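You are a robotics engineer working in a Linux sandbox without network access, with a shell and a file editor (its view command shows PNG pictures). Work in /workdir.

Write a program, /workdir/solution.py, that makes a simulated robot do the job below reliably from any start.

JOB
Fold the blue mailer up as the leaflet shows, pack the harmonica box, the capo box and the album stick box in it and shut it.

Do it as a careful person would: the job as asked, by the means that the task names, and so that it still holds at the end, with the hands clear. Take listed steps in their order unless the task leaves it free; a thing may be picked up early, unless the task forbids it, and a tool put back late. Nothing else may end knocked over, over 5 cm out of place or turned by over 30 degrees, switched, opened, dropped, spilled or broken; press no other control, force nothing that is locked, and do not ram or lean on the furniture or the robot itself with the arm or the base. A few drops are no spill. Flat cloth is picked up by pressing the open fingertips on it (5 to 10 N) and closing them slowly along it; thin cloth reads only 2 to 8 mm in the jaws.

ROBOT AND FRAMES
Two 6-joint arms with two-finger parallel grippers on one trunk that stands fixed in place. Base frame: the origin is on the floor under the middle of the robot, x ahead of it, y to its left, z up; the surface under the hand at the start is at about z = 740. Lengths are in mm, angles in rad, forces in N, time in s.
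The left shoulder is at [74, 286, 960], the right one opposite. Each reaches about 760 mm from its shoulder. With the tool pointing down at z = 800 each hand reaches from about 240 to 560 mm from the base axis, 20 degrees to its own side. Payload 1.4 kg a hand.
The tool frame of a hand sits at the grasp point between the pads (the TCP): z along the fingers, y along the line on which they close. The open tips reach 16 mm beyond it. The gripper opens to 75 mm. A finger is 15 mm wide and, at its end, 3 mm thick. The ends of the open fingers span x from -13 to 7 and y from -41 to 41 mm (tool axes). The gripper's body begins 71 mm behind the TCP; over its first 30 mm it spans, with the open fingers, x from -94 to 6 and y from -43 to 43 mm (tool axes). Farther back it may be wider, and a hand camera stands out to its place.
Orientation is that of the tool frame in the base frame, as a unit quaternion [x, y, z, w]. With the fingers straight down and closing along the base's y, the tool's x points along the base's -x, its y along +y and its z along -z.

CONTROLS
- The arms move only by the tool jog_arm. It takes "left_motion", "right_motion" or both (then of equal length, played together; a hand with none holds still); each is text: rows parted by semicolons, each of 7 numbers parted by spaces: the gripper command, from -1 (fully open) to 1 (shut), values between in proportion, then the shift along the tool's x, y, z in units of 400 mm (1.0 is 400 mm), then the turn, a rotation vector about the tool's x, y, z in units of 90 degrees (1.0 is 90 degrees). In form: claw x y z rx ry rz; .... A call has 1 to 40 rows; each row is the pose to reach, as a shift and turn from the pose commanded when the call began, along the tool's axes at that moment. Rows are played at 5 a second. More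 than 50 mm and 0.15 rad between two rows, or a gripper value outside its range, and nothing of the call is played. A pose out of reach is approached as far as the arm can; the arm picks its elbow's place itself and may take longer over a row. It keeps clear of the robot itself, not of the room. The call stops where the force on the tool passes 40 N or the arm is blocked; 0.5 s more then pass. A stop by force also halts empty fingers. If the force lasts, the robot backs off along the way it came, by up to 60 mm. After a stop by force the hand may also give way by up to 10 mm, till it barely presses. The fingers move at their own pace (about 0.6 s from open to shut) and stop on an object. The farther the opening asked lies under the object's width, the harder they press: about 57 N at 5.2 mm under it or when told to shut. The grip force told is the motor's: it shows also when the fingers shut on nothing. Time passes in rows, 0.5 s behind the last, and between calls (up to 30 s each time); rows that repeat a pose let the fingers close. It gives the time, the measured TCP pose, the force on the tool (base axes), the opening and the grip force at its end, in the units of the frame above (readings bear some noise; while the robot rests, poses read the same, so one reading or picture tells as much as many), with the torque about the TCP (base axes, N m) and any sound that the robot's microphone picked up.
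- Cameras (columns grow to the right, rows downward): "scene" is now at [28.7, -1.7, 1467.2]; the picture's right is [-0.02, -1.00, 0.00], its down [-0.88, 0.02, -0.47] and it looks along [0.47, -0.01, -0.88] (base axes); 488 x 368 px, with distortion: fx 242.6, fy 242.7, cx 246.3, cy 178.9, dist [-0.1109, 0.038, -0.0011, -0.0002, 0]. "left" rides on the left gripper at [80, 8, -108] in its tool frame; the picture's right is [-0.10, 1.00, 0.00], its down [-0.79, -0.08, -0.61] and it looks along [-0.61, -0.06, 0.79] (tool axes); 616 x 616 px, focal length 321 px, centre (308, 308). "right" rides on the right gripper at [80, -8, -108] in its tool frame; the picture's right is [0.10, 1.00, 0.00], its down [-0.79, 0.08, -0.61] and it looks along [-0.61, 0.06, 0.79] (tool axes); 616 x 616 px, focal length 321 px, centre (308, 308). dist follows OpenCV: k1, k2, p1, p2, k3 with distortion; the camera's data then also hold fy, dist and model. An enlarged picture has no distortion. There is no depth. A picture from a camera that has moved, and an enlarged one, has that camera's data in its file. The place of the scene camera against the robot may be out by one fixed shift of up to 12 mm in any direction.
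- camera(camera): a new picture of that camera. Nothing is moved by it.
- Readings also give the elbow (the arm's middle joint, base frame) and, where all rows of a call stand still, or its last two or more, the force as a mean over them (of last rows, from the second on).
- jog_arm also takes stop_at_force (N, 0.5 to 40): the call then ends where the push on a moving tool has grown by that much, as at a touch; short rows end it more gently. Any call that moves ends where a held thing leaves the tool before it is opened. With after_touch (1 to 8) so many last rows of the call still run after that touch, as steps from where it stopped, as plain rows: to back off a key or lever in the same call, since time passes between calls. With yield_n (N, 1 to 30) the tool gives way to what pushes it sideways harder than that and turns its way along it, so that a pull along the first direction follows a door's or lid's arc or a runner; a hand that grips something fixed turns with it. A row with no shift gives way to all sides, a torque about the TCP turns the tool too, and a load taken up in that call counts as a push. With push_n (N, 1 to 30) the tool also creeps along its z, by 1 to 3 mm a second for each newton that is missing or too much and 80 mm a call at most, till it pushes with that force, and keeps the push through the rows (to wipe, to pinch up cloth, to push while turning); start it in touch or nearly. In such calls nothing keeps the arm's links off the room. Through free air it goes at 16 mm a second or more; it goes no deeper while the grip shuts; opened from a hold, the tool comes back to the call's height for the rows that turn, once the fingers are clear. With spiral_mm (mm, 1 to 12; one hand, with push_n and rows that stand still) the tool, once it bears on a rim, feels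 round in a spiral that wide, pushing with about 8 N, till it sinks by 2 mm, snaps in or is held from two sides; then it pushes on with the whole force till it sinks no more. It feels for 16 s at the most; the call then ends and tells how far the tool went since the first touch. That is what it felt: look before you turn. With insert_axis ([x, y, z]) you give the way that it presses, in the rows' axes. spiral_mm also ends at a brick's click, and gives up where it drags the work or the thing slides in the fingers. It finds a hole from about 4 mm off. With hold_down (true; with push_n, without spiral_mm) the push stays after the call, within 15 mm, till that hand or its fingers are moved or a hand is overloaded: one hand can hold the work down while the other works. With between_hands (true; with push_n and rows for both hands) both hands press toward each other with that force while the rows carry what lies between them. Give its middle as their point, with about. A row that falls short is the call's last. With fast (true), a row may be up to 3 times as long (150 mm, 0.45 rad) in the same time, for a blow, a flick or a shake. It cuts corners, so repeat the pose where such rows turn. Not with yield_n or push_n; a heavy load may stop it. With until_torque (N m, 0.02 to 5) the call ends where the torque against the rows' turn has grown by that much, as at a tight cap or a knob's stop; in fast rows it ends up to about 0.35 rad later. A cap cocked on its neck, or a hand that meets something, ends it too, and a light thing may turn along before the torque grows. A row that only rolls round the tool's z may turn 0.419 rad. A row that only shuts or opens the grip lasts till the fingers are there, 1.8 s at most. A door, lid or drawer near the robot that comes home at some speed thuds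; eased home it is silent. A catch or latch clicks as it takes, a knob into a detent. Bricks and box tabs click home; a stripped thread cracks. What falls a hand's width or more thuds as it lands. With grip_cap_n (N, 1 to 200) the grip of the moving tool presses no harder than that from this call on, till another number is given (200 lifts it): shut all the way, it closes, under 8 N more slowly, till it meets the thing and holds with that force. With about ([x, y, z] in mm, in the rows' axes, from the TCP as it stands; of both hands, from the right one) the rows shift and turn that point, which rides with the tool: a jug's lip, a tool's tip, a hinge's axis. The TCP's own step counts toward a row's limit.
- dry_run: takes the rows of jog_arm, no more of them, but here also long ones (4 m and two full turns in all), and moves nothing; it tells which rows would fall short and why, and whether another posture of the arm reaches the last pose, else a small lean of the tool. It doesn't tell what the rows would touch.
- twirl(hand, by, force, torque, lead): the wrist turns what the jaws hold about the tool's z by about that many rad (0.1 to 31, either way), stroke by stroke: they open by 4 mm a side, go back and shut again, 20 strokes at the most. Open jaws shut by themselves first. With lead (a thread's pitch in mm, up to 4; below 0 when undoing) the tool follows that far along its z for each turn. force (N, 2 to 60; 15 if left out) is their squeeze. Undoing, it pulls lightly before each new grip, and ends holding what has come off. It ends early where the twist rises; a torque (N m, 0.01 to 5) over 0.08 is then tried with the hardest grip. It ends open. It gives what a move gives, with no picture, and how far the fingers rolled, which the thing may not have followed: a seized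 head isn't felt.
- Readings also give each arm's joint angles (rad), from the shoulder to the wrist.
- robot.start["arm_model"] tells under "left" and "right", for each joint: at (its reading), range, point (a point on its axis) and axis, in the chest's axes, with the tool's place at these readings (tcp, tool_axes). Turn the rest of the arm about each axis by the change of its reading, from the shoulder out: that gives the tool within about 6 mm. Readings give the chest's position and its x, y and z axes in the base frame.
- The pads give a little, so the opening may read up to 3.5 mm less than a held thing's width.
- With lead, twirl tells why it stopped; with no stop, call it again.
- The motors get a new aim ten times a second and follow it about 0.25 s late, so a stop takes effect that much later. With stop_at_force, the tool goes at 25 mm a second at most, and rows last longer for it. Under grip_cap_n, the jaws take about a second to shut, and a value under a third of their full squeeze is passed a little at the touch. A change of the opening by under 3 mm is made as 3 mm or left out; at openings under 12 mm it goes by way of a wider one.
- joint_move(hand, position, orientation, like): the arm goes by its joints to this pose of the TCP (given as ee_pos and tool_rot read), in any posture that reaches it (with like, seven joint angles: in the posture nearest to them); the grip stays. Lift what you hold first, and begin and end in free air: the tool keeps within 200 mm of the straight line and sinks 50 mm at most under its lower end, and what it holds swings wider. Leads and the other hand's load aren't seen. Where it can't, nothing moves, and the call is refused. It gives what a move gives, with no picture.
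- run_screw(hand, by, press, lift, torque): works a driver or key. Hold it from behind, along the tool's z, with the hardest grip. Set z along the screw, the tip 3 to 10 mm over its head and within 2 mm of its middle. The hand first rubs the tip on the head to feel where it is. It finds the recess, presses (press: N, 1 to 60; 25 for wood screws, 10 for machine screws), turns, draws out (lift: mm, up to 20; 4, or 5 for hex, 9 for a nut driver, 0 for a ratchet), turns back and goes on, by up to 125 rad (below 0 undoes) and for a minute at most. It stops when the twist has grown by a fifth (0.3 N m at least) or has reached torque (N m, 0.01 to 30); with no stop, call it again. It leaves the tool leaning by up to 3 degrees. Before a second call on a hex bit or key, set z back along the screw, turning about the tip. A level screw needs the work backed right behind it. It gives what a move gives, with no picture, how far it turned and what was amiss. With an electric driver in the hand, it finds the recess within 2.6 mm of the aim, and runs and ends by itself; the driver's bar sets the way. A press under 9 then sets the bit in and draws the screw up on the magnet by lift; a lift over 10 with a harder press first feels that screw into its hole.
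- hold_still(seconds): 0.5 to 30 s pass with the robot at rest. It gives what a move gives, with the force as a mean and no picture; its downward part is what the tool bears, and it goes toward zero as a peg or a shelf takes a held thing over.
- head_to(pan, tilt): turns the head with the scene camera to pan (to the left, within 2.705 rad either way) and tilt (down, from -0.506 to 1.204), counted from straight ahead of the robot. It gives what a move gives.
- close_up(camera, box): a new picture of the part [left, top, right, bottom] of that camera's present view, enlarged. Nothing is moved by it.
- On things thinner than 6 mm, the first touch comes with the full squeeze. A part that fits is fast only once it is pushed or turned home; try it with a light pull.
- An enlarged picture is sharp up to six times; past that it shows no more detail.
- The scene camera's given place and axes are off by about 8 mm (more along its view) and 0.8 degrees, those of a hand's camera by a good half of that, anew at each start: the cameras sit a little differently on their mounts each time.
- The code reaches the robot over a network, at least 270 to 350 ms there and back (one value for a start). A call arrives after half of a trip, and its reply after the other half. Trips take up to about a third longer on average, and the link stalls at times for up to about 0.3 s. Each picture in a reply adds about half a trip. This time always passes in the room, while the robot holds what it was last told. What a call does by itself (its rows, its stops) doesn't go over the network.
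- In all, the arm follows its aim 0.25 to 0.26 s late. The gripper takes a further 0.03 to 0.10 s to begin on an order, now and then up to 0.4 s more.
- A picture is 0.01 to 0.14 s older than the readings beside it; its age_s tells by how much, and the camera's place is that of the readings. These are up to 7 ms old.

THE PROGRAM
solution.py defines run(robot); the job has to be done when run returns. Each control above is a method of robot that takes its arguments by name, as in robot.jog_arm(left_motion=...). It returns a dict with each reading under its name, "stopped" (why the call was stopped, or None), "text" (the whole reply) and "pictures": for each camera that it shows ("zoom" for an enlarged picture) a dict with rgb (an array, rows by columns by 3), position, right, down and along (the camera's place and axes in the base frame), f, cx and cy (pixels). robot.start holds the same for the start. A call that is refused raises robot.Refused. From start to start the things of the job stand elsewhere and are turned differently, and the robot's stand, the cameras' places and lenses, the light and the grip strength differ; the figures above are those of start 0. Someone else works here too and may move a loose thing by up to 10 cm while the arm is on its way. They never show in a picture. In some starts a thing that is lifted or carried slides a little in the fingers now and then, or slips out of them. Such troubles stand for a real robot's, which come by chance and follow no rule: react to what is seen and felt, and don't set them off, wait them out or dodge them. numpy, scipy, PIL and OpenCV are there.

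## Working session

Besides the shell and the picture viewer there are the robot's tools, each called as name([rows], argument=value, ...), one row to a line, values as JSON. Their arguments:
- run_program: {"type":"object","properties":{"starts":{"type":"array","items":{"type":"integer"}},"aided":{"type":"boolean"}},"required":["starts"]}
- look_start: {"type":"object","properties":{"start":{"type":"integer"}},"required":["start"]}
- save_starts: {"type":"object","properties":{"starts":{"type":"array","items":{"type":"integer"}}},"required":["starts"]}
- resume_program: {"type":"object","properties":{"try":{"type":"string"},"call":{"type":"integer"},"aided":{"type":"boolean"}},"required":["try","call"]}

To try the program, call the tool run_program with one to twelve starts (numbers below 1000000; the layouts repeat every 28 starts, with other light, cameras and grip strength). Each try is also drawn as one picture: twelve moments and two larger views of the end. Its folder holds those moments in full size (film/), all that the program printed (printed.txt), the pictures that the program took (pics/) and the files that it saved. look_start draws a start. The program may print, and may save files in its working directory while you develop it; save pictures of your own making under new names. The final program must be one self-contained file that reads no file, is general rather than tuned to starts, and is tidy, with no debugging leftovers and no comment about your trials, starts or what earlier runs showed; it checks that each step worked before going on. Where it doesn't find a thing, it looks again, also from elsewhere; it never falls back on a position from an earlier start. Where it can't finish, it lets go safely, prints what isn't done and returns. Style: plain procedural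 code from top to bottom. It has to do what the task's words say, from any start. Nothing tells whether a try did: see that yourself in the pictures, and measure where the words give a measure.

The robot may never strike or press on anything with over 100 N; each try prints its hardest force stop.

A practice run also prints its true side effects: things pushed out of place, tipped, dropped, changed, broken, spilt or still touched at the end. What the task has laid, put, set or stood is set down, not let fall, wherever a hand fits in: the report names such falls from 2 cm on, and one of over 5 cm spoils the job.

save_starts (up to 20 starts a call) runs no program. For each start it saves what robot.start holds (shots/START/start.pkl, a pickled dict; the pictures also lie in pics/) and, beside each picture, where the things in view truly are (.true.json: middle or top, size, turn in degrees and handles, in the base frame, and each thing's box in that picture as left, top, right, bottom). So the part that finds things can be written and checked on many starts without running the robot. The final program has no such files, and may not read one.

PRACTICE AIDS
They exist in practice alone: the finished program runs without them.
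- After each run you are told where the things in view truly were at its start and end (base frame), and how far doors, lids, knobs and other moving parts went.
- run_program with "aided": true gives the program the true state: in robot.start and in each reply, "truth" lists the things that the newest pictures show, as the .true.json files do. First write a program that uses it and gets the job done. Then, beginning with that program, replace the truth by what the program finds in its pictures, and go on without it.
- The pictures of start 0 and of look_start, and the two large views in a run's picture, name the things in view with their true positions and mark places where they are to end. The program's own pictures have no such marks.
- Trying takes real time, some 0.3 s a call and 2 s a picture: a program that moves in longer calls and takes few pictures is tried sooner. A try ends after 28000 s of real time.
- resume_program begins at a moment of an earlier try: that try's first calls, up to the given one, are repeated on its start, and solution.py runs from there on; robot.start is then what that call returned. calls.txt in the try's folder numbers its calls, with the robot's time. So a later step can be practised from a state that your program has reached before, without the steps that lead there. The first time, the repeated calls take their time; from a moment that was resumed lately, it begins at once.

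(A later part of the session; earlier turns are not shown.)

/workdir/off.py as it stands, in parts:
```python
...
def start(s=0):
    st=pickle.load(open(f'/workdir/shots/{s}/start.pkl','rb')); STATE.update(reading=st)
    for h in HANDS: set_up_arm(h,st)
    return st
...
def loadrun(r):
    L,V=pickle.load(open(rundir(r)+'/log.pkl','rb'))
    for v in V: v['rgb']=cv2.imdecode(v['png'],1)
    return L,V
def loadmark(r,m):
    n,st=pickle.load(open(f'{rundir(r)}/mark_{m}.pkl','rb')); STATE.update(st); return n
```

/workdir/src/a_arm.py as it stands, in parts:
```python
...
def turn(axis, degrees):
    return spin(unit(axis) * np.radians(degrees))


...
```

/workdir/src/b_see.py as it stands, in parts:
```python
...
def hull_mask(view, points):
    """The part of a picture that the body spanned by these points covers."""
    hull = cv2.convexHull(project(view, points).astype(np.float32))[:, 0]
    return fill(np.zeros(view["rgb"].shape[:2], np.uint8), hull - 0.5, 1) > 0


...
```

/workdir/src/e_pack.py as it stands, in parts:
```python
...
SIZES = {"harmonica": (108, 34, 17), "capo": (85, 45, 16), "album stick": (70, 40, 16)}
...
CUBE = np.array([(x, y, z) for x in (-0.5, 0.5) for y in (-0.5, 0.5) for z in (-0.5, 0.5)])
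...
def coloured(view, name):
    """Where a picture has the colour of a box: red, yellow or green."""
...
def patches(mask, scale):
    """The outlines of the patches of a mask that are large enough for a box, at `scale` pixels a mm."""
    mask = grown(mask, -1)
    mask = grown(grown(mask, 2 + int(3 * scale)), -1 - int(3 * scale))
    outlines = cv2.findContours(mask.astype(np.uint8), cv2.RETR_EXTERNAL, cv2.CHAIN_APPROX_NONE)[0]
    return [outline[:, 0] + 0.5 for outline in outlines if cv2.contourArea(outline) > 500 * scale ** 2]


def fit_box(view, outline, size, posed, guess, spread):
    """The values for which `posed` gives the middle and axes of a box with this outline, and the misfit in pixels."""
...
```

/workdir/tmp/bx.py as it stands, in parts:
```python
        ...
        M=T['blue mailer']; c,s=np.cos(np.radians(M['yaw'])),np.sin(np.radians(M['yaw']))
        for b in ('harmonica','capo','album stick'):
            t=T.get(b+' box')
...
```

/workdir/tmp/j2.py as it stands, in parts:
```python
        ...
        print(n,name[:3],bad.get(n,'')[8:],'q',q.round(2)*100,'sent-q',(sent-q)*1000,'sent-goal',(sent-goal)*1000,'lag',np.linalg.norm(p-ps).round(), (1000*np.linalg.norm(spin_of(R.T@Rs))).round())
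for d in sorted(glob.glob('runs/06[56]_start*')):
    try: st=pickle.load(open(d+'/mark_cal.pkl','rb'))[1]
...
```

```bash
cd /workdir && cat src/d_fold.py
```

```text
# ---------------------------------------------------------------- first bends

# Panels that get a first bend, so that a finger fits under them: free edge, way out, camera side, span, roll.
FLIPS = {
    "front": ((75, -131.8), -90, 180, 70, 43),
    "left inner": ((-253.3, 0), 180, -90, 68, 46),
    "left wing": ((-155, 198), 180, -90, 61, 46),
    "right inner": ((253.3, 0), 0, -90, 68, 46),
}
SLIDE_SPOTS = np.array([(u, v, CARD) for u, v in (
    (-160, -35), (-160, 35), (-70, 0), (0, 0), (70, 0), (160, -35), (160, 35), (-70, 100), (70, 100), (-65, 200), (65, 200))])


def rolled(name, pitch, angle, grip=0.0, newtons=0.0, shift=0.0):
    """One fingertip on a flat panel near its crease and the other at its free edge, rolled up about the first."""
    edge, out, camera, span, _ = FLIPS[name]
    outward = np.array([cos(out), sin(out), 0])
    middle = [*edge, CARD] + outward * (shift - span) + (outward * cos(angle) + UP * sin(angle)) * span / 2
    return at(middle, (camera, np.sign(sin(out - camera)) * angle, pitch), grip, force=-newtons * UP)


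def ways_to_loosen(poses, name):
    """For each hand and pitch, what a first bend leaves to spare at these poses."""
    span, top = FLIPS[name][3:]
    return {(hand, pitch): reach_to_spare(poses, **{hand: [
        raised(rolled(name, pitch, 0, span), 60), rolled(name, pitch, 0, span, 20), rolled(name, pitch, top, span, 20)]})
        for pitch in (0, 10, 20, 30) for hand in HANDS}


def loosen(name, shift):
    """Pinch a flat panel between its free edge and its face and roll the hand, so that it keeps a bend.

    The hand aims `shift` mm outward; gives the shift that the jaws' opening then calls for.
    """
    spares = ways_to_loosen(STATE["mailer"][None], name)
    hand, pitch = max(spares, key=lambda way: min(spares[way][0], 25) - 0.3 * way[1])
    _, out, camera, span, top = FLIPS[name]
    wide, tight, inward = min(span + 10, OPEN), span - 15.0, np.sign(sin(out - camera))
    STATE[hand]["presses with"] = TIP + [0, inward * span / 2, 0]
    bear_down(20, 60, **{hand: rolled(name, pitch, -3.2, wide, 0, shift)})
    angle = np.clip(-inward * np.degrees(pose(hand)[1][2, 1]) - 0.4, -3.2, -1.2)
    move(**{hand: rolled(name, pitch, angle, wide, 20, shift)}, rest=0)
    move(**{hand: (None, None, tight)}, rest=6, grip_cap_n=8)
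    short = span - opening(hand)
    if short < 6:
        for angle in (20, top):
            move(**{hand: rolled(name, pitch, angle, tight, 20, shift)}, step=2)
            if opening(hand) < span - 12:
                break
        angle = max(angle - 31, 0)
        move(**{hand: rolled(name, pitch, angle, tight, 20, shift)}, step=4)
        STATE["folds"][name] = 14
    move(**{hand: rolled(name, pitch, angle, wide, 0, shift)}, rest=4, grip_cap_n=200)
    STATE[hand]["presses with"] = TIP
    rise(hand, height=60)
    park(hand)
    return np.clip(shift + (2.5 if short > 9 else -0.7), -1, 4)


# ---------------------------------------------------------------- front and back walls

def under_wing(u, z, angle=0.0):
    """The left hand's lower finger under the lid's left wing, with the back wall at this angle."""
    push = (0.5, 0, min(angle, 30) / 20) if angle else (0, 0, 0)
    return swung(at((u, 199, z), (-90, 60, 12), 40, 1, push), "back", angle)


def behind_lid(angle, newtons=0.0, out=0.0):
    """The left hand's shut fingertips on the outside of the lid, with the back wall at this angle.

    They go down toward the lid's crease as the ears begin to rub, or the lid would bend instead.
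    """
    normal = np.array([0, -sin(angle), cos(angle)])
    lean = -90, np.interp(angle, [95, 150], [55, 45]), np.interp(angle, [55, 85, 150], [15, 0, -20])
    spot = arc("back", np.interp(angle, [60, 120], [-82, -45]) - out, np.interp(angle, [100, 135], [135, 90]), angle)
    return at(spot - 5 * normal, lean, force=newtons * normal)


def beside_lid(angle, grip=0.0):
    return at(arc("back", -185, 135, angle) + [0, 0, 25], (-90, 38, 12), grip, 1)


def on_floor():
    return at((35, 0, CARD), (225, -48, 0), force=-15 * UP)


def on_outer_wall():
    return at((148, -40, CARD), (-75, -42, 12), force=-20 * UP)


def spare_to_lift_back_wall(poses):
    return reach_to_spare(poses, right=[on_floor(), raised(on_floor(), 90)],
                          left=[under_wing(-180, 5), under_wing(-98, 2, 60), behind_lid(10, 0, 90), behind_lid(92)])


def lift_back_wall(top):
    """Lift the lid by its left wing and push on from behind, till the back wall keeps half its bend."""
    go_to(left=beside_lid(12, 40))
    bear_down(15, right=on_floor())
    if fold("back") < 15:
        feel_table("left", under_wing(-178, 7))
        move(left=[under_wing(-172, 5), under_wing(-122, 5)], step=12)
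        follow(2, left=[under_wing(np.interp(angle, [8, 24], [-116, -98]), 2, angle) for angle in np.linspace(8, 60, 7)])
        call("hold_still", seconds=3)
        move(left=[raised(under_wing(u, 2, angle), 0) for u, angle in ((-105, 45), (-115, 30), (-125, 22), (-195, 22))])
        STATE["folds"].update({"back": 24, "left wing": 23})
        look("back")
    if fold("back") > 15:
        push_back_wall(top, 3)
    rise("right", height=50)
    park(*HANDS)


def push_back_wall(top, seconds):
    """Come in behind the lid from the left, push the back wall to this angle and let it spring back."""
    start, rest = fold("back"), 0.66 * top - 9
    low = max(start - 14, 6)
    move(left=[behind_lid(low, 0, 90), behind_lid(low)], step=15)
    for most, angles in ((3, np.arange(start, min(top, 130) - 5, 12)), (3 + 6 * (top > 130), [*np.arange(132, top - 2, 6), top, top])):
        follow(most, left=[behind_lid(angle, np.interp(angle, [start, start + 25, 120, 150], [0.5, 1.5, 2, 5])) for angle in angles])
    call("hold_still", seconds=seconds)
    move(left=[*(behind_lid(angle, (angle - rest) / 30) for angle in np.linspace(top - 15, rest, 4)),
               behind_lid(rest - 14), behind_lid(rest - 14, 0, 90), beside_lid(rest - 8)], step=15)
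    STATE["folds"]["back"] = rest


def spare_for_back_wall(poses):
    return reach_to_spare(poses, right=[on_outer_wall()], left=[
        beside_lid(38), behind_lid(32, 0, 90), behind_lid(32), behind_lid(100), behind_lid(150, 5), behind_lid(76, 0, 90)])


def raise_back_wall(top):
    """Fold the back wall far over, so that it springs back to upright."""
    go_to(left=beside_lid(fold("back") - 8))
    bear_down(20, 70, right=on_outer_wall())
    push_back_wall(top, 8)
    rise("right", height=60)
    park(*HANDS)


def at_side(hand, u, z, tilt, pitch, grip, force=(0, 0, 0), v=12):
    """The outer finger at a side of the mailer."""
    return at((u, v, z), (-90, -tilt, pitch), grip, -1, force, SIDE_OF[hand])


def spare_for_inner_wall(poses, hand):
    return reach_to_spare(poses, **{hand: [at_side(hand, u, z, 52, 8, 40, v=-4) for u, z in ((275, 70), (262, 5), (235, 5))]})


def slip_under_inner_wall(hand, v):
    go_to(**{hand: at_side(hand, 275, 70, 52, 8, 40, v=v)})
    feel_table(hand, at_side(hand, 264, 8, 52, 8, 40, v=v))
    move(**{hand: [at_side(hand, u, 6, 52, 8, 40, v=v) for u in (258, 236)]}, step=10)


def carry_by_side(goal):
    """Move the mailer by a loosened inner wall."""
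    hand = max(HANDS, key=lambda h: min(spare_for_inner_wall(np.array([STATE["mailer"], goal]), h).min(), 10) + SIDE_OF[h])
    slip_under_inner_wall(hand, 0)
    move(**{hand: at((183.2 + 52 * cos(34), 0, 1.4 + 52 * sin(34)), (-90, -52, 8), 20, mirror=SIDE_OF[hand])})
    if pinch(hand, 20):
        carry(hand, goal)
    move(**{hand: (None, None, 30.0)}, rest=3, grip_cap_n=200)
    move(**{hand: [at_side(hand, 256, 44, 52, 8, 30, v=0), at_side(hand, 268, 80, 52, 8, 30, v=0)]})
    park(hand)


def under_front_wall(point, angle=0.0, newtons=0.0):
    return at(point, (-8, np.interp(angle, [50, 110], [30, 55]), 32), np.interp(angle, [60, 110], [45, 28]), 1,
              newtons * np.array([0, sin(angle), cos(angle)]))


def before_front_wall(angle, newtons=0.0, radius=None):
    """The right hand's lower finger on the outside of the front wall."""
    return under_front_wall(arc("front", 52, radius or np.interp(angle, [0, 30, 100], [63, 58, 54]), angle), angle, newtons)


def spare_for_front_wall(poses):
    left = [at(point, (180, 0, 28)) for point in ((-110, -50, 130), (-45, 18, CARD))]
    right = [at((72, -140, 100), (0, 10, 32), 45, 1), under_front_wall((52, -140, 5)), before_front_wall(76, 0, 98), before_front_wall(140)]
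    return reach_to_spare(poses, left=left, right=right)


def raise_front_wall(top):
    """With the left hand holding the floor down, fold the front wall far over."""
    lean, start = (180, -1, 28), fold("front")
    go_to(left=at((-110, -50, 130), lean))
    move(left=[at((-45, -25, 100), lean), at((-45, -25 if start < 35 else 0, 28), lean)], rest=0)
    bear_down(22, 24, left=at((-45, 18, CARD), lean))
    go_to(right=at((72, -140, 100), (0, 10, 32), 45, 1))
    if start < 35:
        feel_table("right", under_front_wall((52, -140, 7)))
        move(right=[under_front_wall((52, v, 8)) for v in (-136, -122)], step=8)
    else:
        move(right=[before_front_wall(start - 20, 0, 100), before_front_wall(start - 20)], step=15)
    angles = np.r_[np.arange(max(start - 2, 12), top - 4, 12), top, top]
    follow(right=[before_front_wall(angle, min((angle - start + 14) / 14, 4)) for angle in angles])
    call("hold_still", seconds=8)
    move(right=[before_front_wall(125, 2), before_front_wall(110, 1), before_front_wall(90), before_front_wall(76),
                before_front_wall(76, 0, 98), at((150, -100, 100), (0, 10, 40)), at((220, -80, 100), (0, 10, 40))])
    move(left=[at(point, lean) for point in ((-45, 18, CARD), (-45, 0, 50), (-60, -20, 110), (-170, -50, 130))])
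    park(*HANDS)
    STATE["folds"]["front"] = 82


# ---------------------------------------------------------------- holding the mailer by its front wall

def on_front_wall(hand, angle, radius, grip):
    return at(arc("front", -55, radius, angle), (180, angle - 90, 28), grip, mirror=-SIDE_OF[hand])


def spare_for_hold(poses, hand):
    return reach_to_spare(poses, **{hand: [on_front_wall(hand, 84, 135, 40), on_front_wall(hand, 91, 42, 0)]})


def press_down(hand, newtons=10):
    move(**{hand: (None, None, None, -newtons * UP)})


def take_hold(hand):
    """Grip the front wall, stand it upright and hold the mailer down by it."""
    for _ in range(3):
        look()
        angle = fold("front")
        go_to(**{hand: on_front_wall(hand, angle, 135, 40)})
        move(**{hand: on_front_wall(hand, angle, 100, 40)})
        settle(hand, within=2)
        move(**{hand: on_front_wall(hand, angle, 42, 40)}, step=20)
        settle(hand, within=1.5)
        if pinch(hand, 200):
            move(**{hand: on_front_wall(hand, 88, 42, 0)})
            STATE["folds"]["front"], STATE["holder"] = 88, hand
            return press_down(hand)
        move(**{hand: on_front_wall(hand, angle, 135, 40)})
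        park(hand)
    raise Trouble("the front wall could not be gripped")


def let_hold_go():
    hand = STATE.pop("holder", None)
    if hand:
        move(**{hand: (None, None, None, np.zeros(3))}, rest=0)
        move(**{hand: (None, None, 36.0)}, rest=3)
        move(**{hand: [on_front_wall(hand, 88, 105, 36), on_front_wall(hand, 80, 140, 36)]}, rest=0)
        park(hand)


def hold_with(hand, need, liked=None):
    """Have a hand hold the mailer, at a place that has the room needed for the next step."""
    if STATE.get("holder") != hand:
        let_hold_go()
        take_hold(hand)
        look()
    goal = choose_pose([need, lambda poses: spare_for_hold(poses, hand)], liked)[0]
    if (goal != STATE["mailer"]).any():
        carry(hand, goal)
        press_down(hand)
        look()


# ---------------------------------------------------------------- ears and sides

def on_ear(hand, end, angle, radius=46, newtons=0.0, lift=0):
    """The shut fingertips on the outside of an ear, near its foot so that its wall does not give way instead."""
    side, way, name = SIDE_OF[hand], -1 if end == "front" else 1, f"{hand} {end} ear"
    lean = (-90, -np.interp(angle, [20, 90, 140], [45, 55, 54]),
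            np.interp(angle, [0, 40, 90, 140], [20, 32, 39, 46] if way > 0 else [18, 22, 22, 18]))
    spot = [side * (100 + radius), way * 76, -np.interp(angle, [20, 90], [8, 3])]
    u, v, z = folded(name, spot, {**STATE["folds"], name: angle})
    return at((side * u, v, max(z, 10) + lift), lean, force=newtons * np.array([-sin(angle), -way * cos(angle), 0]), mirror=side)


def spare_for_ears(poses, hand):
    return reach_to_spare(poses, **{hand: [on_ear(hand, end, *stage) for end in ("front", "back")
                                           for stage in ((-8, 85, 0, 50), (-12, 60), (60,), (140,))]})


def fold_ear(hand, end, top):
    start = fold(f"{hand} {end} ear")
    go_to(**{hand: on_ear(hand, end, start - 8, 85, 0, 50)})
    move(**{hand: on_ear(hand, end, start - 10, 75, 0, 14)}, rest=0)
    if start < 30:
        feel_table(hand, on_ear(hand, end, start - 17, 48))
    else:
        move(**{hand: on_ear(hand, end, start - 17, 48)})
    angles = np.r_[np.arange(start + 5, top - 5, 14), top, top]
    follow(4, **{hand: [on_ear(hand, end, angle, 46, min((angle - start) / 10, 3)) for angle in angles]})
    call("hold_still", seconds=7)
    move(**{hand: [*(on_ear(hand, end, *stage) for stage in ((110, 45, 2), (90,), (70,), (55, 52, 0, 10))),
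                   at((190, 0, 70), (-90, -52, 20), mirror=SIDE_OF[hand])]})
    park(hand)
    STATE["folds"][f"{hand} {end} ear"] = 85


def behind_wing(u, angle, newtons=0.0):
    return at(folded("lid", (u, 196, -4), {"back": angle}), (-90, -55, 18), force=(0, -newtons, 0))


def right_back_wall():
    """Draw the back wall upright by the lid's right wing; handling leaves it leaning back."""
    start = min(fold("back"), 86) - 12
    go_to(right=behind_wing(215, 95))
    move(right=[behind_wing(195, start), behind_wing(132, start)])
    follow(3, right=[behind_wing(132, angle, newtons) for angle, newtons in ((start + 10, 0.2), (88, 0.4), (95, 0.6), (98, 0.6))])
    call("hold_still", seconds=4)
    move(right=behind_wing(132, 80), step=4)
    move(right=[behind_wing(132, 74), behind_wing(195, 74), behind_wing(205, 100)])
    park("right")
    STATE["folds"]["back"] = 87


def lifting_side(hand, angle, newtons=0.0):
    u, _, z = arc("right outer", 0, 131, angle)
    return at_side(hand, u, z, 52, np.interp(angle, [10, 70], [8, 35]), 40, newtons * np.array([-sin(angle), 0, cos(angle)]),
                   np.interp(angle, [10, 70], [-8, -20]))


def spare_for_side(poses, hand):
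    way = [lifting_side(hand, 56), lifting_side(hand, 108), at_side(hand, 215, 62, 55, 27, 55), at_side(hand, 106, 15, 0, 42, 14)]
    if hand == "right":
        way += [behind_wing(215, 95), behind_wing(195, 70), behind_wing(132, 70)]
    return np.minimum(spare_for_inner_wall(poses, hand), reach_to_spare(poses, **{hand: way}))


def raise_side(hand):
    """Lift a side by its inner wall till the outer wall has passed upright."""
    slip_under_inner_wall(hand, -8)
    move(**{hand: [lifting_side(hand, angle, min(angle / 30, 1.2)) for angle in (14, 28, 42, 56, 70, 84, 96, 108)]}, step=12)
    call("hold_still", seconds=3)
    move(**{hand: [*(lifting_side(hand, angle) for angle in (90, 70, 58)), at_side(hand, 215, 115, 52, 27, 40, v=-15),
                   at_side(hand, 250, 90, 55, 27, 55)]})
    park(hand)
    STATE["folds"][hand + " outer"] = 55


def insist(hand, waypoint, **options):
    """Make a move, and again if it is cut short."""
    return any(move(**{hand: waypoint}, **options) for _ in range(3))


def astride(hand, z, grip, newtons=0.0):
    """The jaws on both sides of a rolled wall and the palm on its top."""
    return at((99.5, 12, z), (-90, 0, 42), grip, 0, (-0.03 * newtons, 0.3 * newtons, -newtons), SIDE_OF[hand])


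def press_home(hand):
    """Bear on the wall's top and close the jaws bit by bit, till its tabs stand over their slots and drop in.

    The palm eases off while the jaws are set, or the tabs would stick on the floor and then skip the slots.
    """
    for eased in (15, 10, 20):
        for newtons in (14, 27):
            insist(hand, astride(hand, 16, 15, newtons), step=5, rest=12)
        for grip in np.arange(11.4, 8.3, -0.4):
            insist(hand, [astride(hand, 16, 15, eased), astride(hand, 16, grip, eased)], step=5, rest=3)
            insist(hand, astride(hand, 16, grip, 27), step=5, rest=8)
            if STATE["clicks"] >= 2:
                return insist(hand, astride(hand, 16, 15, 27), step=5, rest=14)


def roll_side(hand):
    """Roll the inner wall over between the jaws and press it home with the palm; True if its tabs click."""
    go_to(**{hand: at_side(hand, 250, 90, 55, 27, 55)})
    move(**{hand: at_side(hand, 215, 62, 55, 27, 55)}, rest=0)
    move(**{hand: [at_side(hand, u, 62, 55, 30, 55, (-newtons, 0, 0)) for u, newtons in ((170, 0), (150, 1), (130, 1.5), (116, 2), (108, 2))]},
         step=12)
    follow(4, **{hand: [at_side(hand, 107, z, tilt, pitch, grip, (-1.5, 0, -1))
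                        for z, tilt, pitch, grip in ((60, 42, 33, 58), (56, 30, 36, 58), (48, 24, 40, 58), (38, 24, 42, 58), (30, 24, 42, 56))]})
    STATE["clicks"] = 0
    for z, tilt, grip in ((29, 20, 44), (28, 15, 34), (26, 11, 27), (24, 6, 19), (22, 1, 14)):
        insist(hand, at_side(hand, 106, z, tilt, 42, grip), rest=3, step=3)
    STATE[hand]["presses with"] = PALM
    insist(hand, astride(hand, 16, 15, 3), step=5)
    press_home(hand)
    insist(hand, astride(hand, 22, 18), rest=4, grip_cap_n=200)
    STATE[hand]["presses with"] = TIP
    move(**{hand: at_side(hand, 122, 30, 0, 42, 45)})
    rise(hand, height=70)
    move(**{hand: at_side(hand, 220, 110, 0, 25, 60)}, rest=0)
    park(hand)
    return STATE["clicks"] >= 2
```

```bash
cd /workdir && python3 tmp/sum.py 066 "[3,4,7,9,11,13]"; python3 tl.py 066_start7 555 564 l 066_start7 rside; grep -v STOP runs/066_start3/out.txt | sed -n '/lift_back_wall/,/MARK walls/p' | cut -c1-150;  grep -v STOP runs/066_start6/out.txt | sed -n '/see_lid/,$p' | head -8| cut -c1-150; ls runs/066_start4/pics | grep -E "^66"
```

```text
start3 fl S f fr S fl S S LB CS c CS c CS c RB CS c RF h c el el h c er er c rb miss3 rs ROLL c ROLL ROLL h fw rs ROLL u h c s pick put u s pick put u s pick put u h c W h c W c FL LID see 87
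start4 fl S q2.7 S f fl fr LB CS c CS c CS c RB CS c RF h c el el h c er er rb rs ROLL h c fw rs ROLL u s pick put u h c s pick put u s pick put u h c W h c W c FL LID see 91
start7 S f f f fl fl S fr LB CS c RB RF h c el el h c er er c rb rs ROLL h c fw rs ROLL !42N@561 u s pick put u h c s pick put u s pick put u h c W h c W c FL LID see 91
start9 S f !meet@67 fl fl fl fl fr LB CS c RB RF h c el el h c er er rb rs ROLL h c fw rs ROLL u s pick put u h c s pick put u s pick put u h c W h c W c FL LID see 91
start11 f fl fr S fl S LB CS c RB RF h c el el el h c er er c rb rs ROLL h c fw rs ROLL u s pick put u h c s pick put u s pick put u h c W h c W c FL FL LID see 91
start13 fl fr S f !meet@107 fl S LB CS c RB RF h c el c el h er c er rb rs c ROLL h c fw rs ROLL u s pick put u h c s pick put u s pick put u h c W h c W c FL LID see 91
555 off [ 0 -4 -1] | l (-105 16 27.2) (-87 17 29.3) op18 lack(0 -3 -4) F(-1 -3 4) 
556 off [ 0 -3 -1] | l (-105 15 24.8) (-91 15 25.0) op14 lack(-0 -3 -3) F(0 -2 3) li=123 lt=52
557 off [ 0 -3 -1] | l (-104 15 25.1) (-90 15 25.3) op14 lack(-0 -0 -1) F(-0 -1 1) 
558 off [ 1 -3 -1] | l (-106 17 26.2) (-92 17 26.5) op14 lack(-1 -4 -5) F(-1 -2 7) 
559 off [ 1 -3 -1] | l (-107 16 24.7) (-93 17 24.7) op14 lack(-1 -4 -9) F(-1 -5 13) li=110 lt=65
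560 off [ 1 -3 -1] | l (-108 17 23.9) (-94 17 23.8) op14 lack(-0 -4 -8) F(-2 -10 25) li=106 lt=70
561 off [ 1 -3 -1] | l (-108 18 25.0) (-94 19 24.9) op14 lack(0 -6 -9) F(-2 -14 36) 
562 off [ 1 -3 -1] | l (-107 18 25.3) (-93 18 25.2) op14 lack(-0 -0 -1) F(-1 -2 3) 
563 off [ 1 -3 -1] | l (-107 15 20.3) (-93 16 20.2) op14 lack(-1 -3 -5) F(-2 -15 36) 
564 off [ 1 -3 -1] | l (-106 17 23.8) (-93 17 23.8) op13 lack(-2 -5 -8) F(-3 -15 29) 
[171] == lift_back_wall 92 t=423
[197] look q=0.1 (340,296,21) err [-0.8 -1.5 -0.6] front=15-1 back=22-0 lid=6-5 li=16-0 lw=18+8 ri=17-3
[210]   end lift_back_wall    bw=47 fw=15 liw=17 llw=25 | off [5 2 0] tilt 0
[211] look q=0.1 (344,292,19) err [ 0.9 -0.1 -0.8] front=15-4 back=47-2 lid=1+2 li=17-2 lw=25-10 ri=17-7
[211] == carry_by_side [400. 155. -70.] t=511
[219] == carry right [400. 155. -70.] t=532
[222]   end carry    bw=44 fw=15 liw=17 riw=32 rwt=5
[225]   end carry_by_side    liw=17 llw=25
[226] look q=0.0 (401,154,20) err [-0.6 -1.1 -0.9] front=15-4 back=44+0 lid=0+0 li=17-5 lw=25+2 ri=22-4
[226] == carry_by_side [400. 170. -75.] t=547
[236] == carry right [400. 170. -75.] t=569
[240]   end carry    bw=43 fw=15 liw=17 riw=33 rwt=5 | off [0 2 1] tilt 0
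[243]   end carry_by_side    fw=15 liw=17 llw=25 | off [0 2 1] tilt 0
[244] look q=0.0 (402,169,16) err [-0.1 -1.7 -0.6] front=15-3 back=43-0 lid=-1+2 li=17-4 lw=25+3 ri=22-3
[244] == carry_by_side [400. 245. -75.] t=583
[254] == carry right [400. 245. -75.] t=607
[258]   end carry    bw=42 fw=15 liw=17 riw=32 rwt=5 | off [0 3 0] tilt 0
[261]   end carry_by_side    bw=42 fw=15 liw=17 llw=25 | off [0 3 0] tilt 0
[262] look q=0.1 (403,244,15) err [-0.4 -1.4 -0.4] front=15-3 back=42-0 lid=-1+1 li=17-3 lw=25+6 ri=22-2
[262] == raise_back_wall 150 t=623
[288]   end raise_back_wall    bw=88 fw=15 lbe=-13 liw=17 llw=25 | off [-1  3 -1] tilt 0
[289] look q=0.2 (404,244,14) err [-1.1 -1.8 -0. ] front=15-1 back=88-4 lid=2+4 li=17-2 lw=25+1 ri=22-2
[289] == carry_by_side [430. 170. -80.] t=689
[297] == carry right [430. 170. -80.] t=709
[302]   end carry    bw=87 fw=15 liw=17 rbe=-13 riw=32 rwt=5 | off [ 0 -3  1] tilt 0
[305]   end carry_by_side    lbe=-13 liw=17 llw=25 | off [ 0 -3  1] tilt 0
[306] look q=0.2 (426,168,11) err [-1.3 -1.5 -0.3] front=15+0 back=87-4 lid=1+5 li=17-1 lw=25+2 ri=22-2
[306] == raise_front_wall 140 t=726
[339]   end raise_front_wall    fw=77 lbe=-13 liw=17 llw=20 | off [-7 11  1] tilt 0
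[340] look q=0.1 (435,176,12) err [ 0.4 -1.  -0.5] front=77-1 back=74-3 lid=1+3 li=17-4 lw=20+3 ri=22-5
[340] MARK walls
[867] == see_lid t=1926
[868] look q=1.2 (448,202,-1) err [-0.9  2.  -1.1] 
[871]   end see_lid 59   fw=91 l=54 lbe=90 lfe=90 liw=94 llw=93 low=90 lwt=86 tf=64 | off [-2 -3  1] tilt 0
[872] look q=0.4 (446,200,-1) err [-3.   0.1 -0.6] lid=54+5 flap=64-5 lw=93+0 rw=94-3
[872] == shut_lid left t=1936
[899]   end shut_lid    fw=91 l=54 lbe=90 lfe=90 liw=94 llw=93 low=90 lwt=85 tf=58 | off [ 1 16  2] tilt 0
[899] == see_lid t=1993
[900] look q=1.0 (460,202,-0) err [-2.   2.7 -1.1] 
660_zoom.json
660_zoom.png
662_right.json
662_right.png
```

```bash
cd /workdir && cat src/bb_look.py | sed -n 95,191p; cat off.py | head -60
```

```text
    likeness = np.clip((blueness(view["rgb"]) - low) / np.maximum(high - low, 0.05), 0, 1)
    # Next to bright wood, shaded card looks smaller than it is; the red alone tells how they mix at an edge.
    red, window = cv2.GaussianBlur(view["rgb"][..., 0].astype(np.float32), (0, 0), 0.8), np.ones((5, 5))
    least, most = (part(likeness.astype(np.float32), window) for part in (cv2.erode, cv2.dilate))
    share = (cv2.dilate(red, window) - red + 2) / (cv2.morphologyEx(red, cv2.MORPH_GRADIENT, window) + 4)
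    trusted = (clear_of_arms(view) * (high - low > 0.06)).astype(np.float32)
    trusted[hull_mask(view, [(x, y, PLATE_TOP) for x in (0, PLATE_FRONT + 6) for y in (-500, 500)])] = 0
    if STATE.get("packing"):
        trusted[hull_mask(view, place([(u, v, z) for u in (-88, 88) for v in (-40, 55) for z in (12, 24)]))] = 0
    return least + (most - least) * share, trusted


def fit_mailer(view, ranges, slack):
    """Fit the pose and the folds named in `ranges` to a picture; gives the mismatch in mm along the outline.

    Each range is (lowest, highest) angle to be tried; `slack` is how many mm the pose may be off.
    """
    seen, weight = card_in(view)
    scale = view["f"] / np.linalg.norm(place([0, 0, 0]) - view["at"])
    expected = np.r_[STATE["mailer"], [fold(name) for name in ranges]]
    limits = np.reshape(list(ranges.values()), (-1, 2))
    spread = np.r_[slack, slack, slack / 2, (limits[:, 1] - limits[:, 0]) / 2]

    def gaps(values, blur):
        STATE["mailer"] = values[:3]
        STATE["folds"].update(zip(ranges, values[3:]))
        picture = cv2.GaussianBlur((paint(view) - seen) * weight, (0, 0), blur * scale)[::2, ::2].ravel() / scale
        return np.r_[picture, (values - expected) / spread]

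    def refine(values, blurs):
        for blur in blurs:
            steps = np.diag(np.r_[0.7, 0.7, 0.4, np.ones(len(ranges))])
            slopes = np.array([(gaps(values + d, blur) - gaps(values - d, blur)) / (2 * d.sum()) for d in steps])
            values = values - np.clip(np.linalg.solve(slopes @ slopes.T, slopes @ gaps(values, blur)), -spread, spread)
            values[3:] = np.clip(values[3:], limits[:, 0] - 6, limits[:, 1] + 6)
        return values

    def scan(values, blur):
        for k, (low, high) in enumerate(ranges.values(), 3):
            trials = np.tile(values, (2 + int((high - low) / 3), 1))
            trials[:, k] = np.linspace(low, high, len(trials))
            values = min([values, *trials], key=lambda trial: (gaps(trial, blur) ** 2).sum())
        return values

    values = refine(scan(expected, 3), (max(slack / 3, 3), max(slack / 5, 2.5), 2))
    gaps(refine(scan(values, 1.5), (1.5, 1, 1)), 1)
    model = paint(view)
    rim = cv2.morphologyEx(model, cv2.MORPH_GRADIENT, np.ones((3, 3))) * weight
    wrong = cv2.erode((np.abs(model - seen) > 0.6) * weight, np.ones((3, 3)))
    return 2 * wrong.sum() / (rim.sum() + 1) / scale


def search_mailer(view):
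    """Set the mailer's pose to where its shape best covers the blue, within 13 cm and 30 degrees."""
    seen, weight = card_in(view)
    evidence, start = (2 * seen - 1) * weight, STATE["mailer"]
    for reach, step, twist in ((120, 30, 12), (20, 10, 5)):
        def cover(pose):
            STATE["mailer"] = pose
            return (paint(view) * evidence).sum()

        shifts = np.arange(-reach, reach + 1, step)
        start = max((start + (x, y, twist * k) for x in shifts for y in shifts for k in range(-2, 3)), key=cover)
    STATE["mailer"] = start


def loose(name):
    """Whether a fold has been begun and may still move."""
    if name in ("front", "back"):
        return fold(name) > 5 and min(fold(side + " top") for side in HANDS) < 80
    if name.split()[-1] in ("outer", "top", "inner"):
        return fold(name) > 5 and fold(name.split()[0] + " top") < 80
    return fold(name) < 80 if name == "lid" else fold(name) > 5 and not tucked_in(name)


def view_of_mailer(margin):
    points = place(corners())
    return scene_view(np.vstack([points + (x * margin, y * margin, 0) for x in (-1, 1) for y in (-1, 1)]))


def look(*doubtful):
    """See where the mailer is and how it is folded; the `doubtful` folds may lie anywhere up to a little past their aim."""
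    walls = {"back": 22, "front": 16, "lid": 7}
    plays = {name: walls.get(name, 6) for name in PANELS if loose(name)}
    ranges = {name: (fold(name) - play, fold(name) + play) for name, play in plays.items()}
    ranges.update({name: (-5, fold(name) + 25) for name in doubtful})
    before = STATE["mailer"], dict(STATE["folds"])
    for margin in (35, 150, 150):
        STATE["mailer"], STATE["folds"] = before[0], dict(before[1])
        view = view_of_mailer(margin)
        if margin > 50:
            search_mailer(view)
        if fit_mailer(view, ranges, 12) < 2.5:
            STATE["folds"].update({name: before[1][name] for name in plays if name not in (*walls, *doubtful)})
            return
        park(*(hand for hand in HANDS if not STATE[hand]["force"].any()))
    raise Trouble("the mailer is not seen as it should be")
# offline helpers
import pickle,glob,sys,numpy as np,cv2
exec(''.join(open(f).read() for f in sorted(glob.glob('/workdir/src/*.py'))))
np.set_printoptions(precision=1,suppress=True,linewidth=220)
def start(s=0):
    st=pickle.load(open(f'/workdir/shots/{s}/start.pkl','rb')); STATE.update(reading=st)
    for h in HANDS: set_up_arm(h,st)
    return st
def rundir(r): return sorted(glob.glob('/workdir/runs/*'))[-1] if r=='last' else sorted(glob.glob(f'/workdir/runs/{r}*'),key=len)[0]
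def loadrun(r):
    L,V=pickle.load(open(rundir(r)+'/log.pkl','rb'))
    for v in V: v['rgb']=cv2.imdecode(v['png'],1)
    return L,V
def loadmark(r,m):
    n,st=pickle.load(open(f'{rundir(r)}/mark_{m}.pkl','rb')); STATE.update(st); return n
```

```bash
cd /workdir && cat > tmp/sj.py <<'E'
import sys; sys.path.insert(0,'/workdir')
from off import *
import re
ims=[]
for r,nm in (('066_start4','capo'),('065_start8',None)):
    start(0); L,V=loadrun(r)
    out=open(f'runs/{r}/out.txt').read()
    for k,m in enumerate(re.finditer(r'\[(\d+)\] held (\[.*?\]) -> (\[.*?\])',out)):
        n=int(m[1]); name=list(SIZES)[k]
        if float(m[3].strip('[]').split()[1])>18:
            v=[v for v in V if v['n']==n][0]; print(r,n,name,m[2],m[3])
            im=v['rgb'][...,::-1].copy(); mk=coloured(v,name); ims+= [im, np.where(mk[...,None],[255,0,255],im).astype(np.uint8)]
cv2.imwrite('tmp/m.png',cv2.resize(np.hstack(ims),None,fx=0.6,fy=0.6))
E
python3 tmp/sj.py
```

```text
066_start4 660 capo [-0.7  9.8 15. ] [ 4.6 31.2 46.4]
065_start8 622 capo [-0.7  9.8 15. ] [ 4.  23.8 40.4]
```

View /workdir/tmp/m.png

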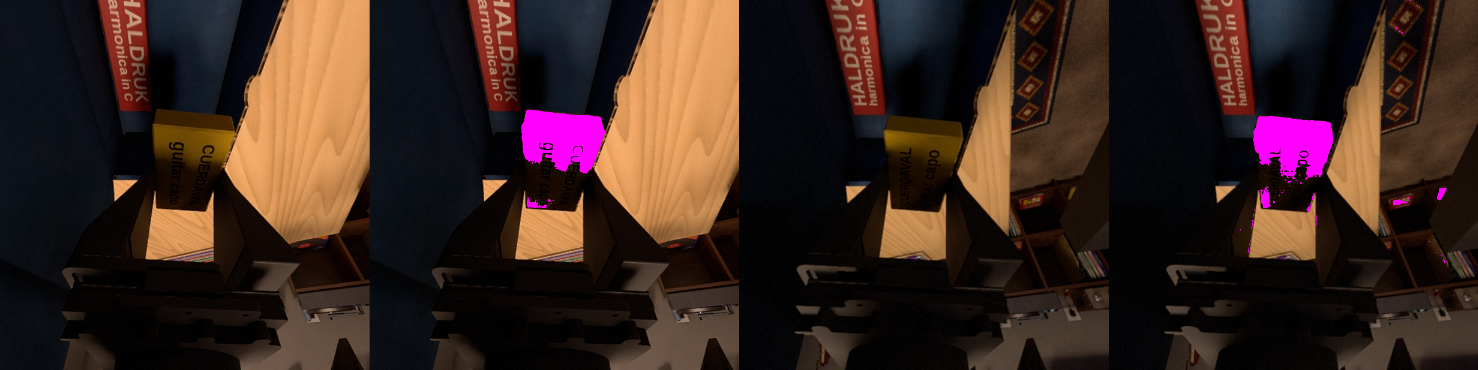

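```bash
cd /workdir && cat > tmp/sj2.py <<'E'
import sys; sys.path.insert(0,'/workdir')
from off import *
import re
def col2(view,name,off):
    logs = np.log(cv2.GaussianBlur(view["rgb"].astype(np.float32), (0, 0), 1.2) + off)
    red, yellow = logs[..., 0] - logs[..., 1], logs[..., 1] - logs[..., 2]
    hue = yellow - 1.6 * red
    hue -= np.median(np.r_[hue[(red > 0.1) & (np.abs(hue) < 0.5)], 0])
    return {"harmonica": (red > 0.7) & (hue < -0.8), "capo": (hue > 0.42) & (red > 0.05) & (yellow > 0.7),
            "album stick": (red < -0.12) & (yellow > 0.2)}[name]
for d in sorted(glob.glob('runs/06[56]_start*')):
    r=d[5:]
    out=open(f'runs/{r}/out.txt').read()
    ms=list(re.finditer(r'\[(\d+)\] held \[(.*?)\] -> (\[.*?\])',out))
    if len(ms)!=3: continue
    start(0); L,V=loadrun(r); loadmark(r,'packed'); s=r[2:]
    for k,m in enumerate(ms):
        n=int(m[1]); name=list(SIZES)[k]; v=[v for v in V if v['n']==n][0]; h0=np.array(m[2].split(),float); size=SIZES[name]
        p,tool=v['arms']['right'][0][:2]
        posed=lambda values:(p + tool @ [values[0], 0, values[1]], tool @ turn([0, 1, 0], values[2]))
        middle,held=posed(h0); hm=hull_mask(v, middle + CUBE * np.add(size, [30, 2, 20]) @ held.T)
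        s+=' |'
        for mask in (coloured(v,name),col2(v,name,1.5)):
            fits=[fit_box(v,o,size,posed,h0,np.array([4.,2,4])) for o in patches(mask&hm,2.3)]
            f=min(fits,key=lambda f:f[1]) if fits else (h0,99)
            s+=' (%.0f %.0f %.0f)%.1f'%(*(f[0]-h0),f[1])
        if k==1 and r in('066_start4','065_start8'): print(cv2.GaussianBlur(v['rgb'],(0,0),2)[200:350:15,300].tolist())
    print(s)
E
python3 tmp/sj2.py
```

```text
5_start1 | (-0 2 3)1.3 (-0 2 3)1.6 | (2 0 3)1.2 (2 0 2)1.3 | (2 -1 1)1.0 (2 -1 1)1.3
5_start2 | (0 0 2)0.8 (-0 2 3)1.6 | (1 2 2)3.2 (1 2 2)2.9 | (2 -0 1)1.1 (2 -1 1)1.5
[[53, 34, 3], [53, 34, 1], [105, 72, 4], [81, 53, 2], [51, 29, 0], [32, 15, 0], [28, 13, 0], [25, 11, 1], [22, 8, 1], [12, 3, 1]]
5_start8 | (-4 6 1)1.2 (-4 5 2)1.6 | (5 14 25)3.2 (-1 2 4)4.4 | (1 1 1)1.1 (1 0 1)1.0
6_start10 | (-1 -0 2)0.8 (-1 -0 3)1.6 | (1 1 1)0.6 (1 1 1)0.7 | (2 1 1)0.7 (2 1 1)0.8
6_start11 | (1 -1 2)1.0 (1 -1 3)1.5 | (-1 2 3)4.4 (-1 2 3)4.0 | (-1 -0 1)1.4 (-0 -1 1)1.5
6_start12 | (-0 0 3)5.1 (-0 -1 4)1.2 | (2 1 1)0.7 (2 1 0)0.9 | (-0 -0 1)0.9 (-0 -0 1)0.9
6_start13 | (1 -1 2)0.9 (2 -1 2)1.4 | (1 3 6)4.0 (1 0 2)1.0 | (1 1 5)1.1 (2 -1 3)2.1
6_start14 | (1 -1 4)1.9 (2 -2 5)1.7 | (-2 2 7)5.6 (-2 2 7)5.3 | (-2 0 8)1.3 (-1 -0 4)1.5
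6_start3 | (-2 3 1)0.9 (-2 3 1)1.1 | (0 4 2)4.2 (1 4 2)3.9 | (-0 12 1)0.9 (0 11 1)1.3
[[56, 31, 1], [106, 70, 5], [108, 71, 3], [69, 45, 8], [57, 34, 5], [12, 4, 1], [17, 7, 1], [24, 9, 1], [23, 8, 0], [33, 15, 1]]
6_start4 | (-4 -1 1)1.0 (-4 -1 2)1.1 | (5 21 31)3.4 (-1 2 2)3.6 | (-3 3 1)0.9 (-2 2 0)1.0
6_start5 | (-2 1 2)3.9 (-1 0 3)1.3 | (-0 3 1)4.2 (0 3 0)4.1 | (-2 4 1)0.6 (-2 5 1)0.8
6_start6 | (-1 2 1)0.6 (-2 4 1)1.0 | (-2 4 1)4.4 (-2 4 1)3.4 | (-3 2 -1)0.7 (-3 2 0)0.8
6_start7 | (-1 2 2)1.5 (-0 0 3)1.6 | (0 1 1)1.1 (0 2 1)1.0 | (-1 0 1)1.0 (-0 -0 2)1.1
6_start9 | (-1 3 1)0.8 (-1 3 1)1.6 | (-1 4 1)3.5 (-1 4 1)0.8 | (-1 4 1)0.8 (-1 4 1)0.8
```

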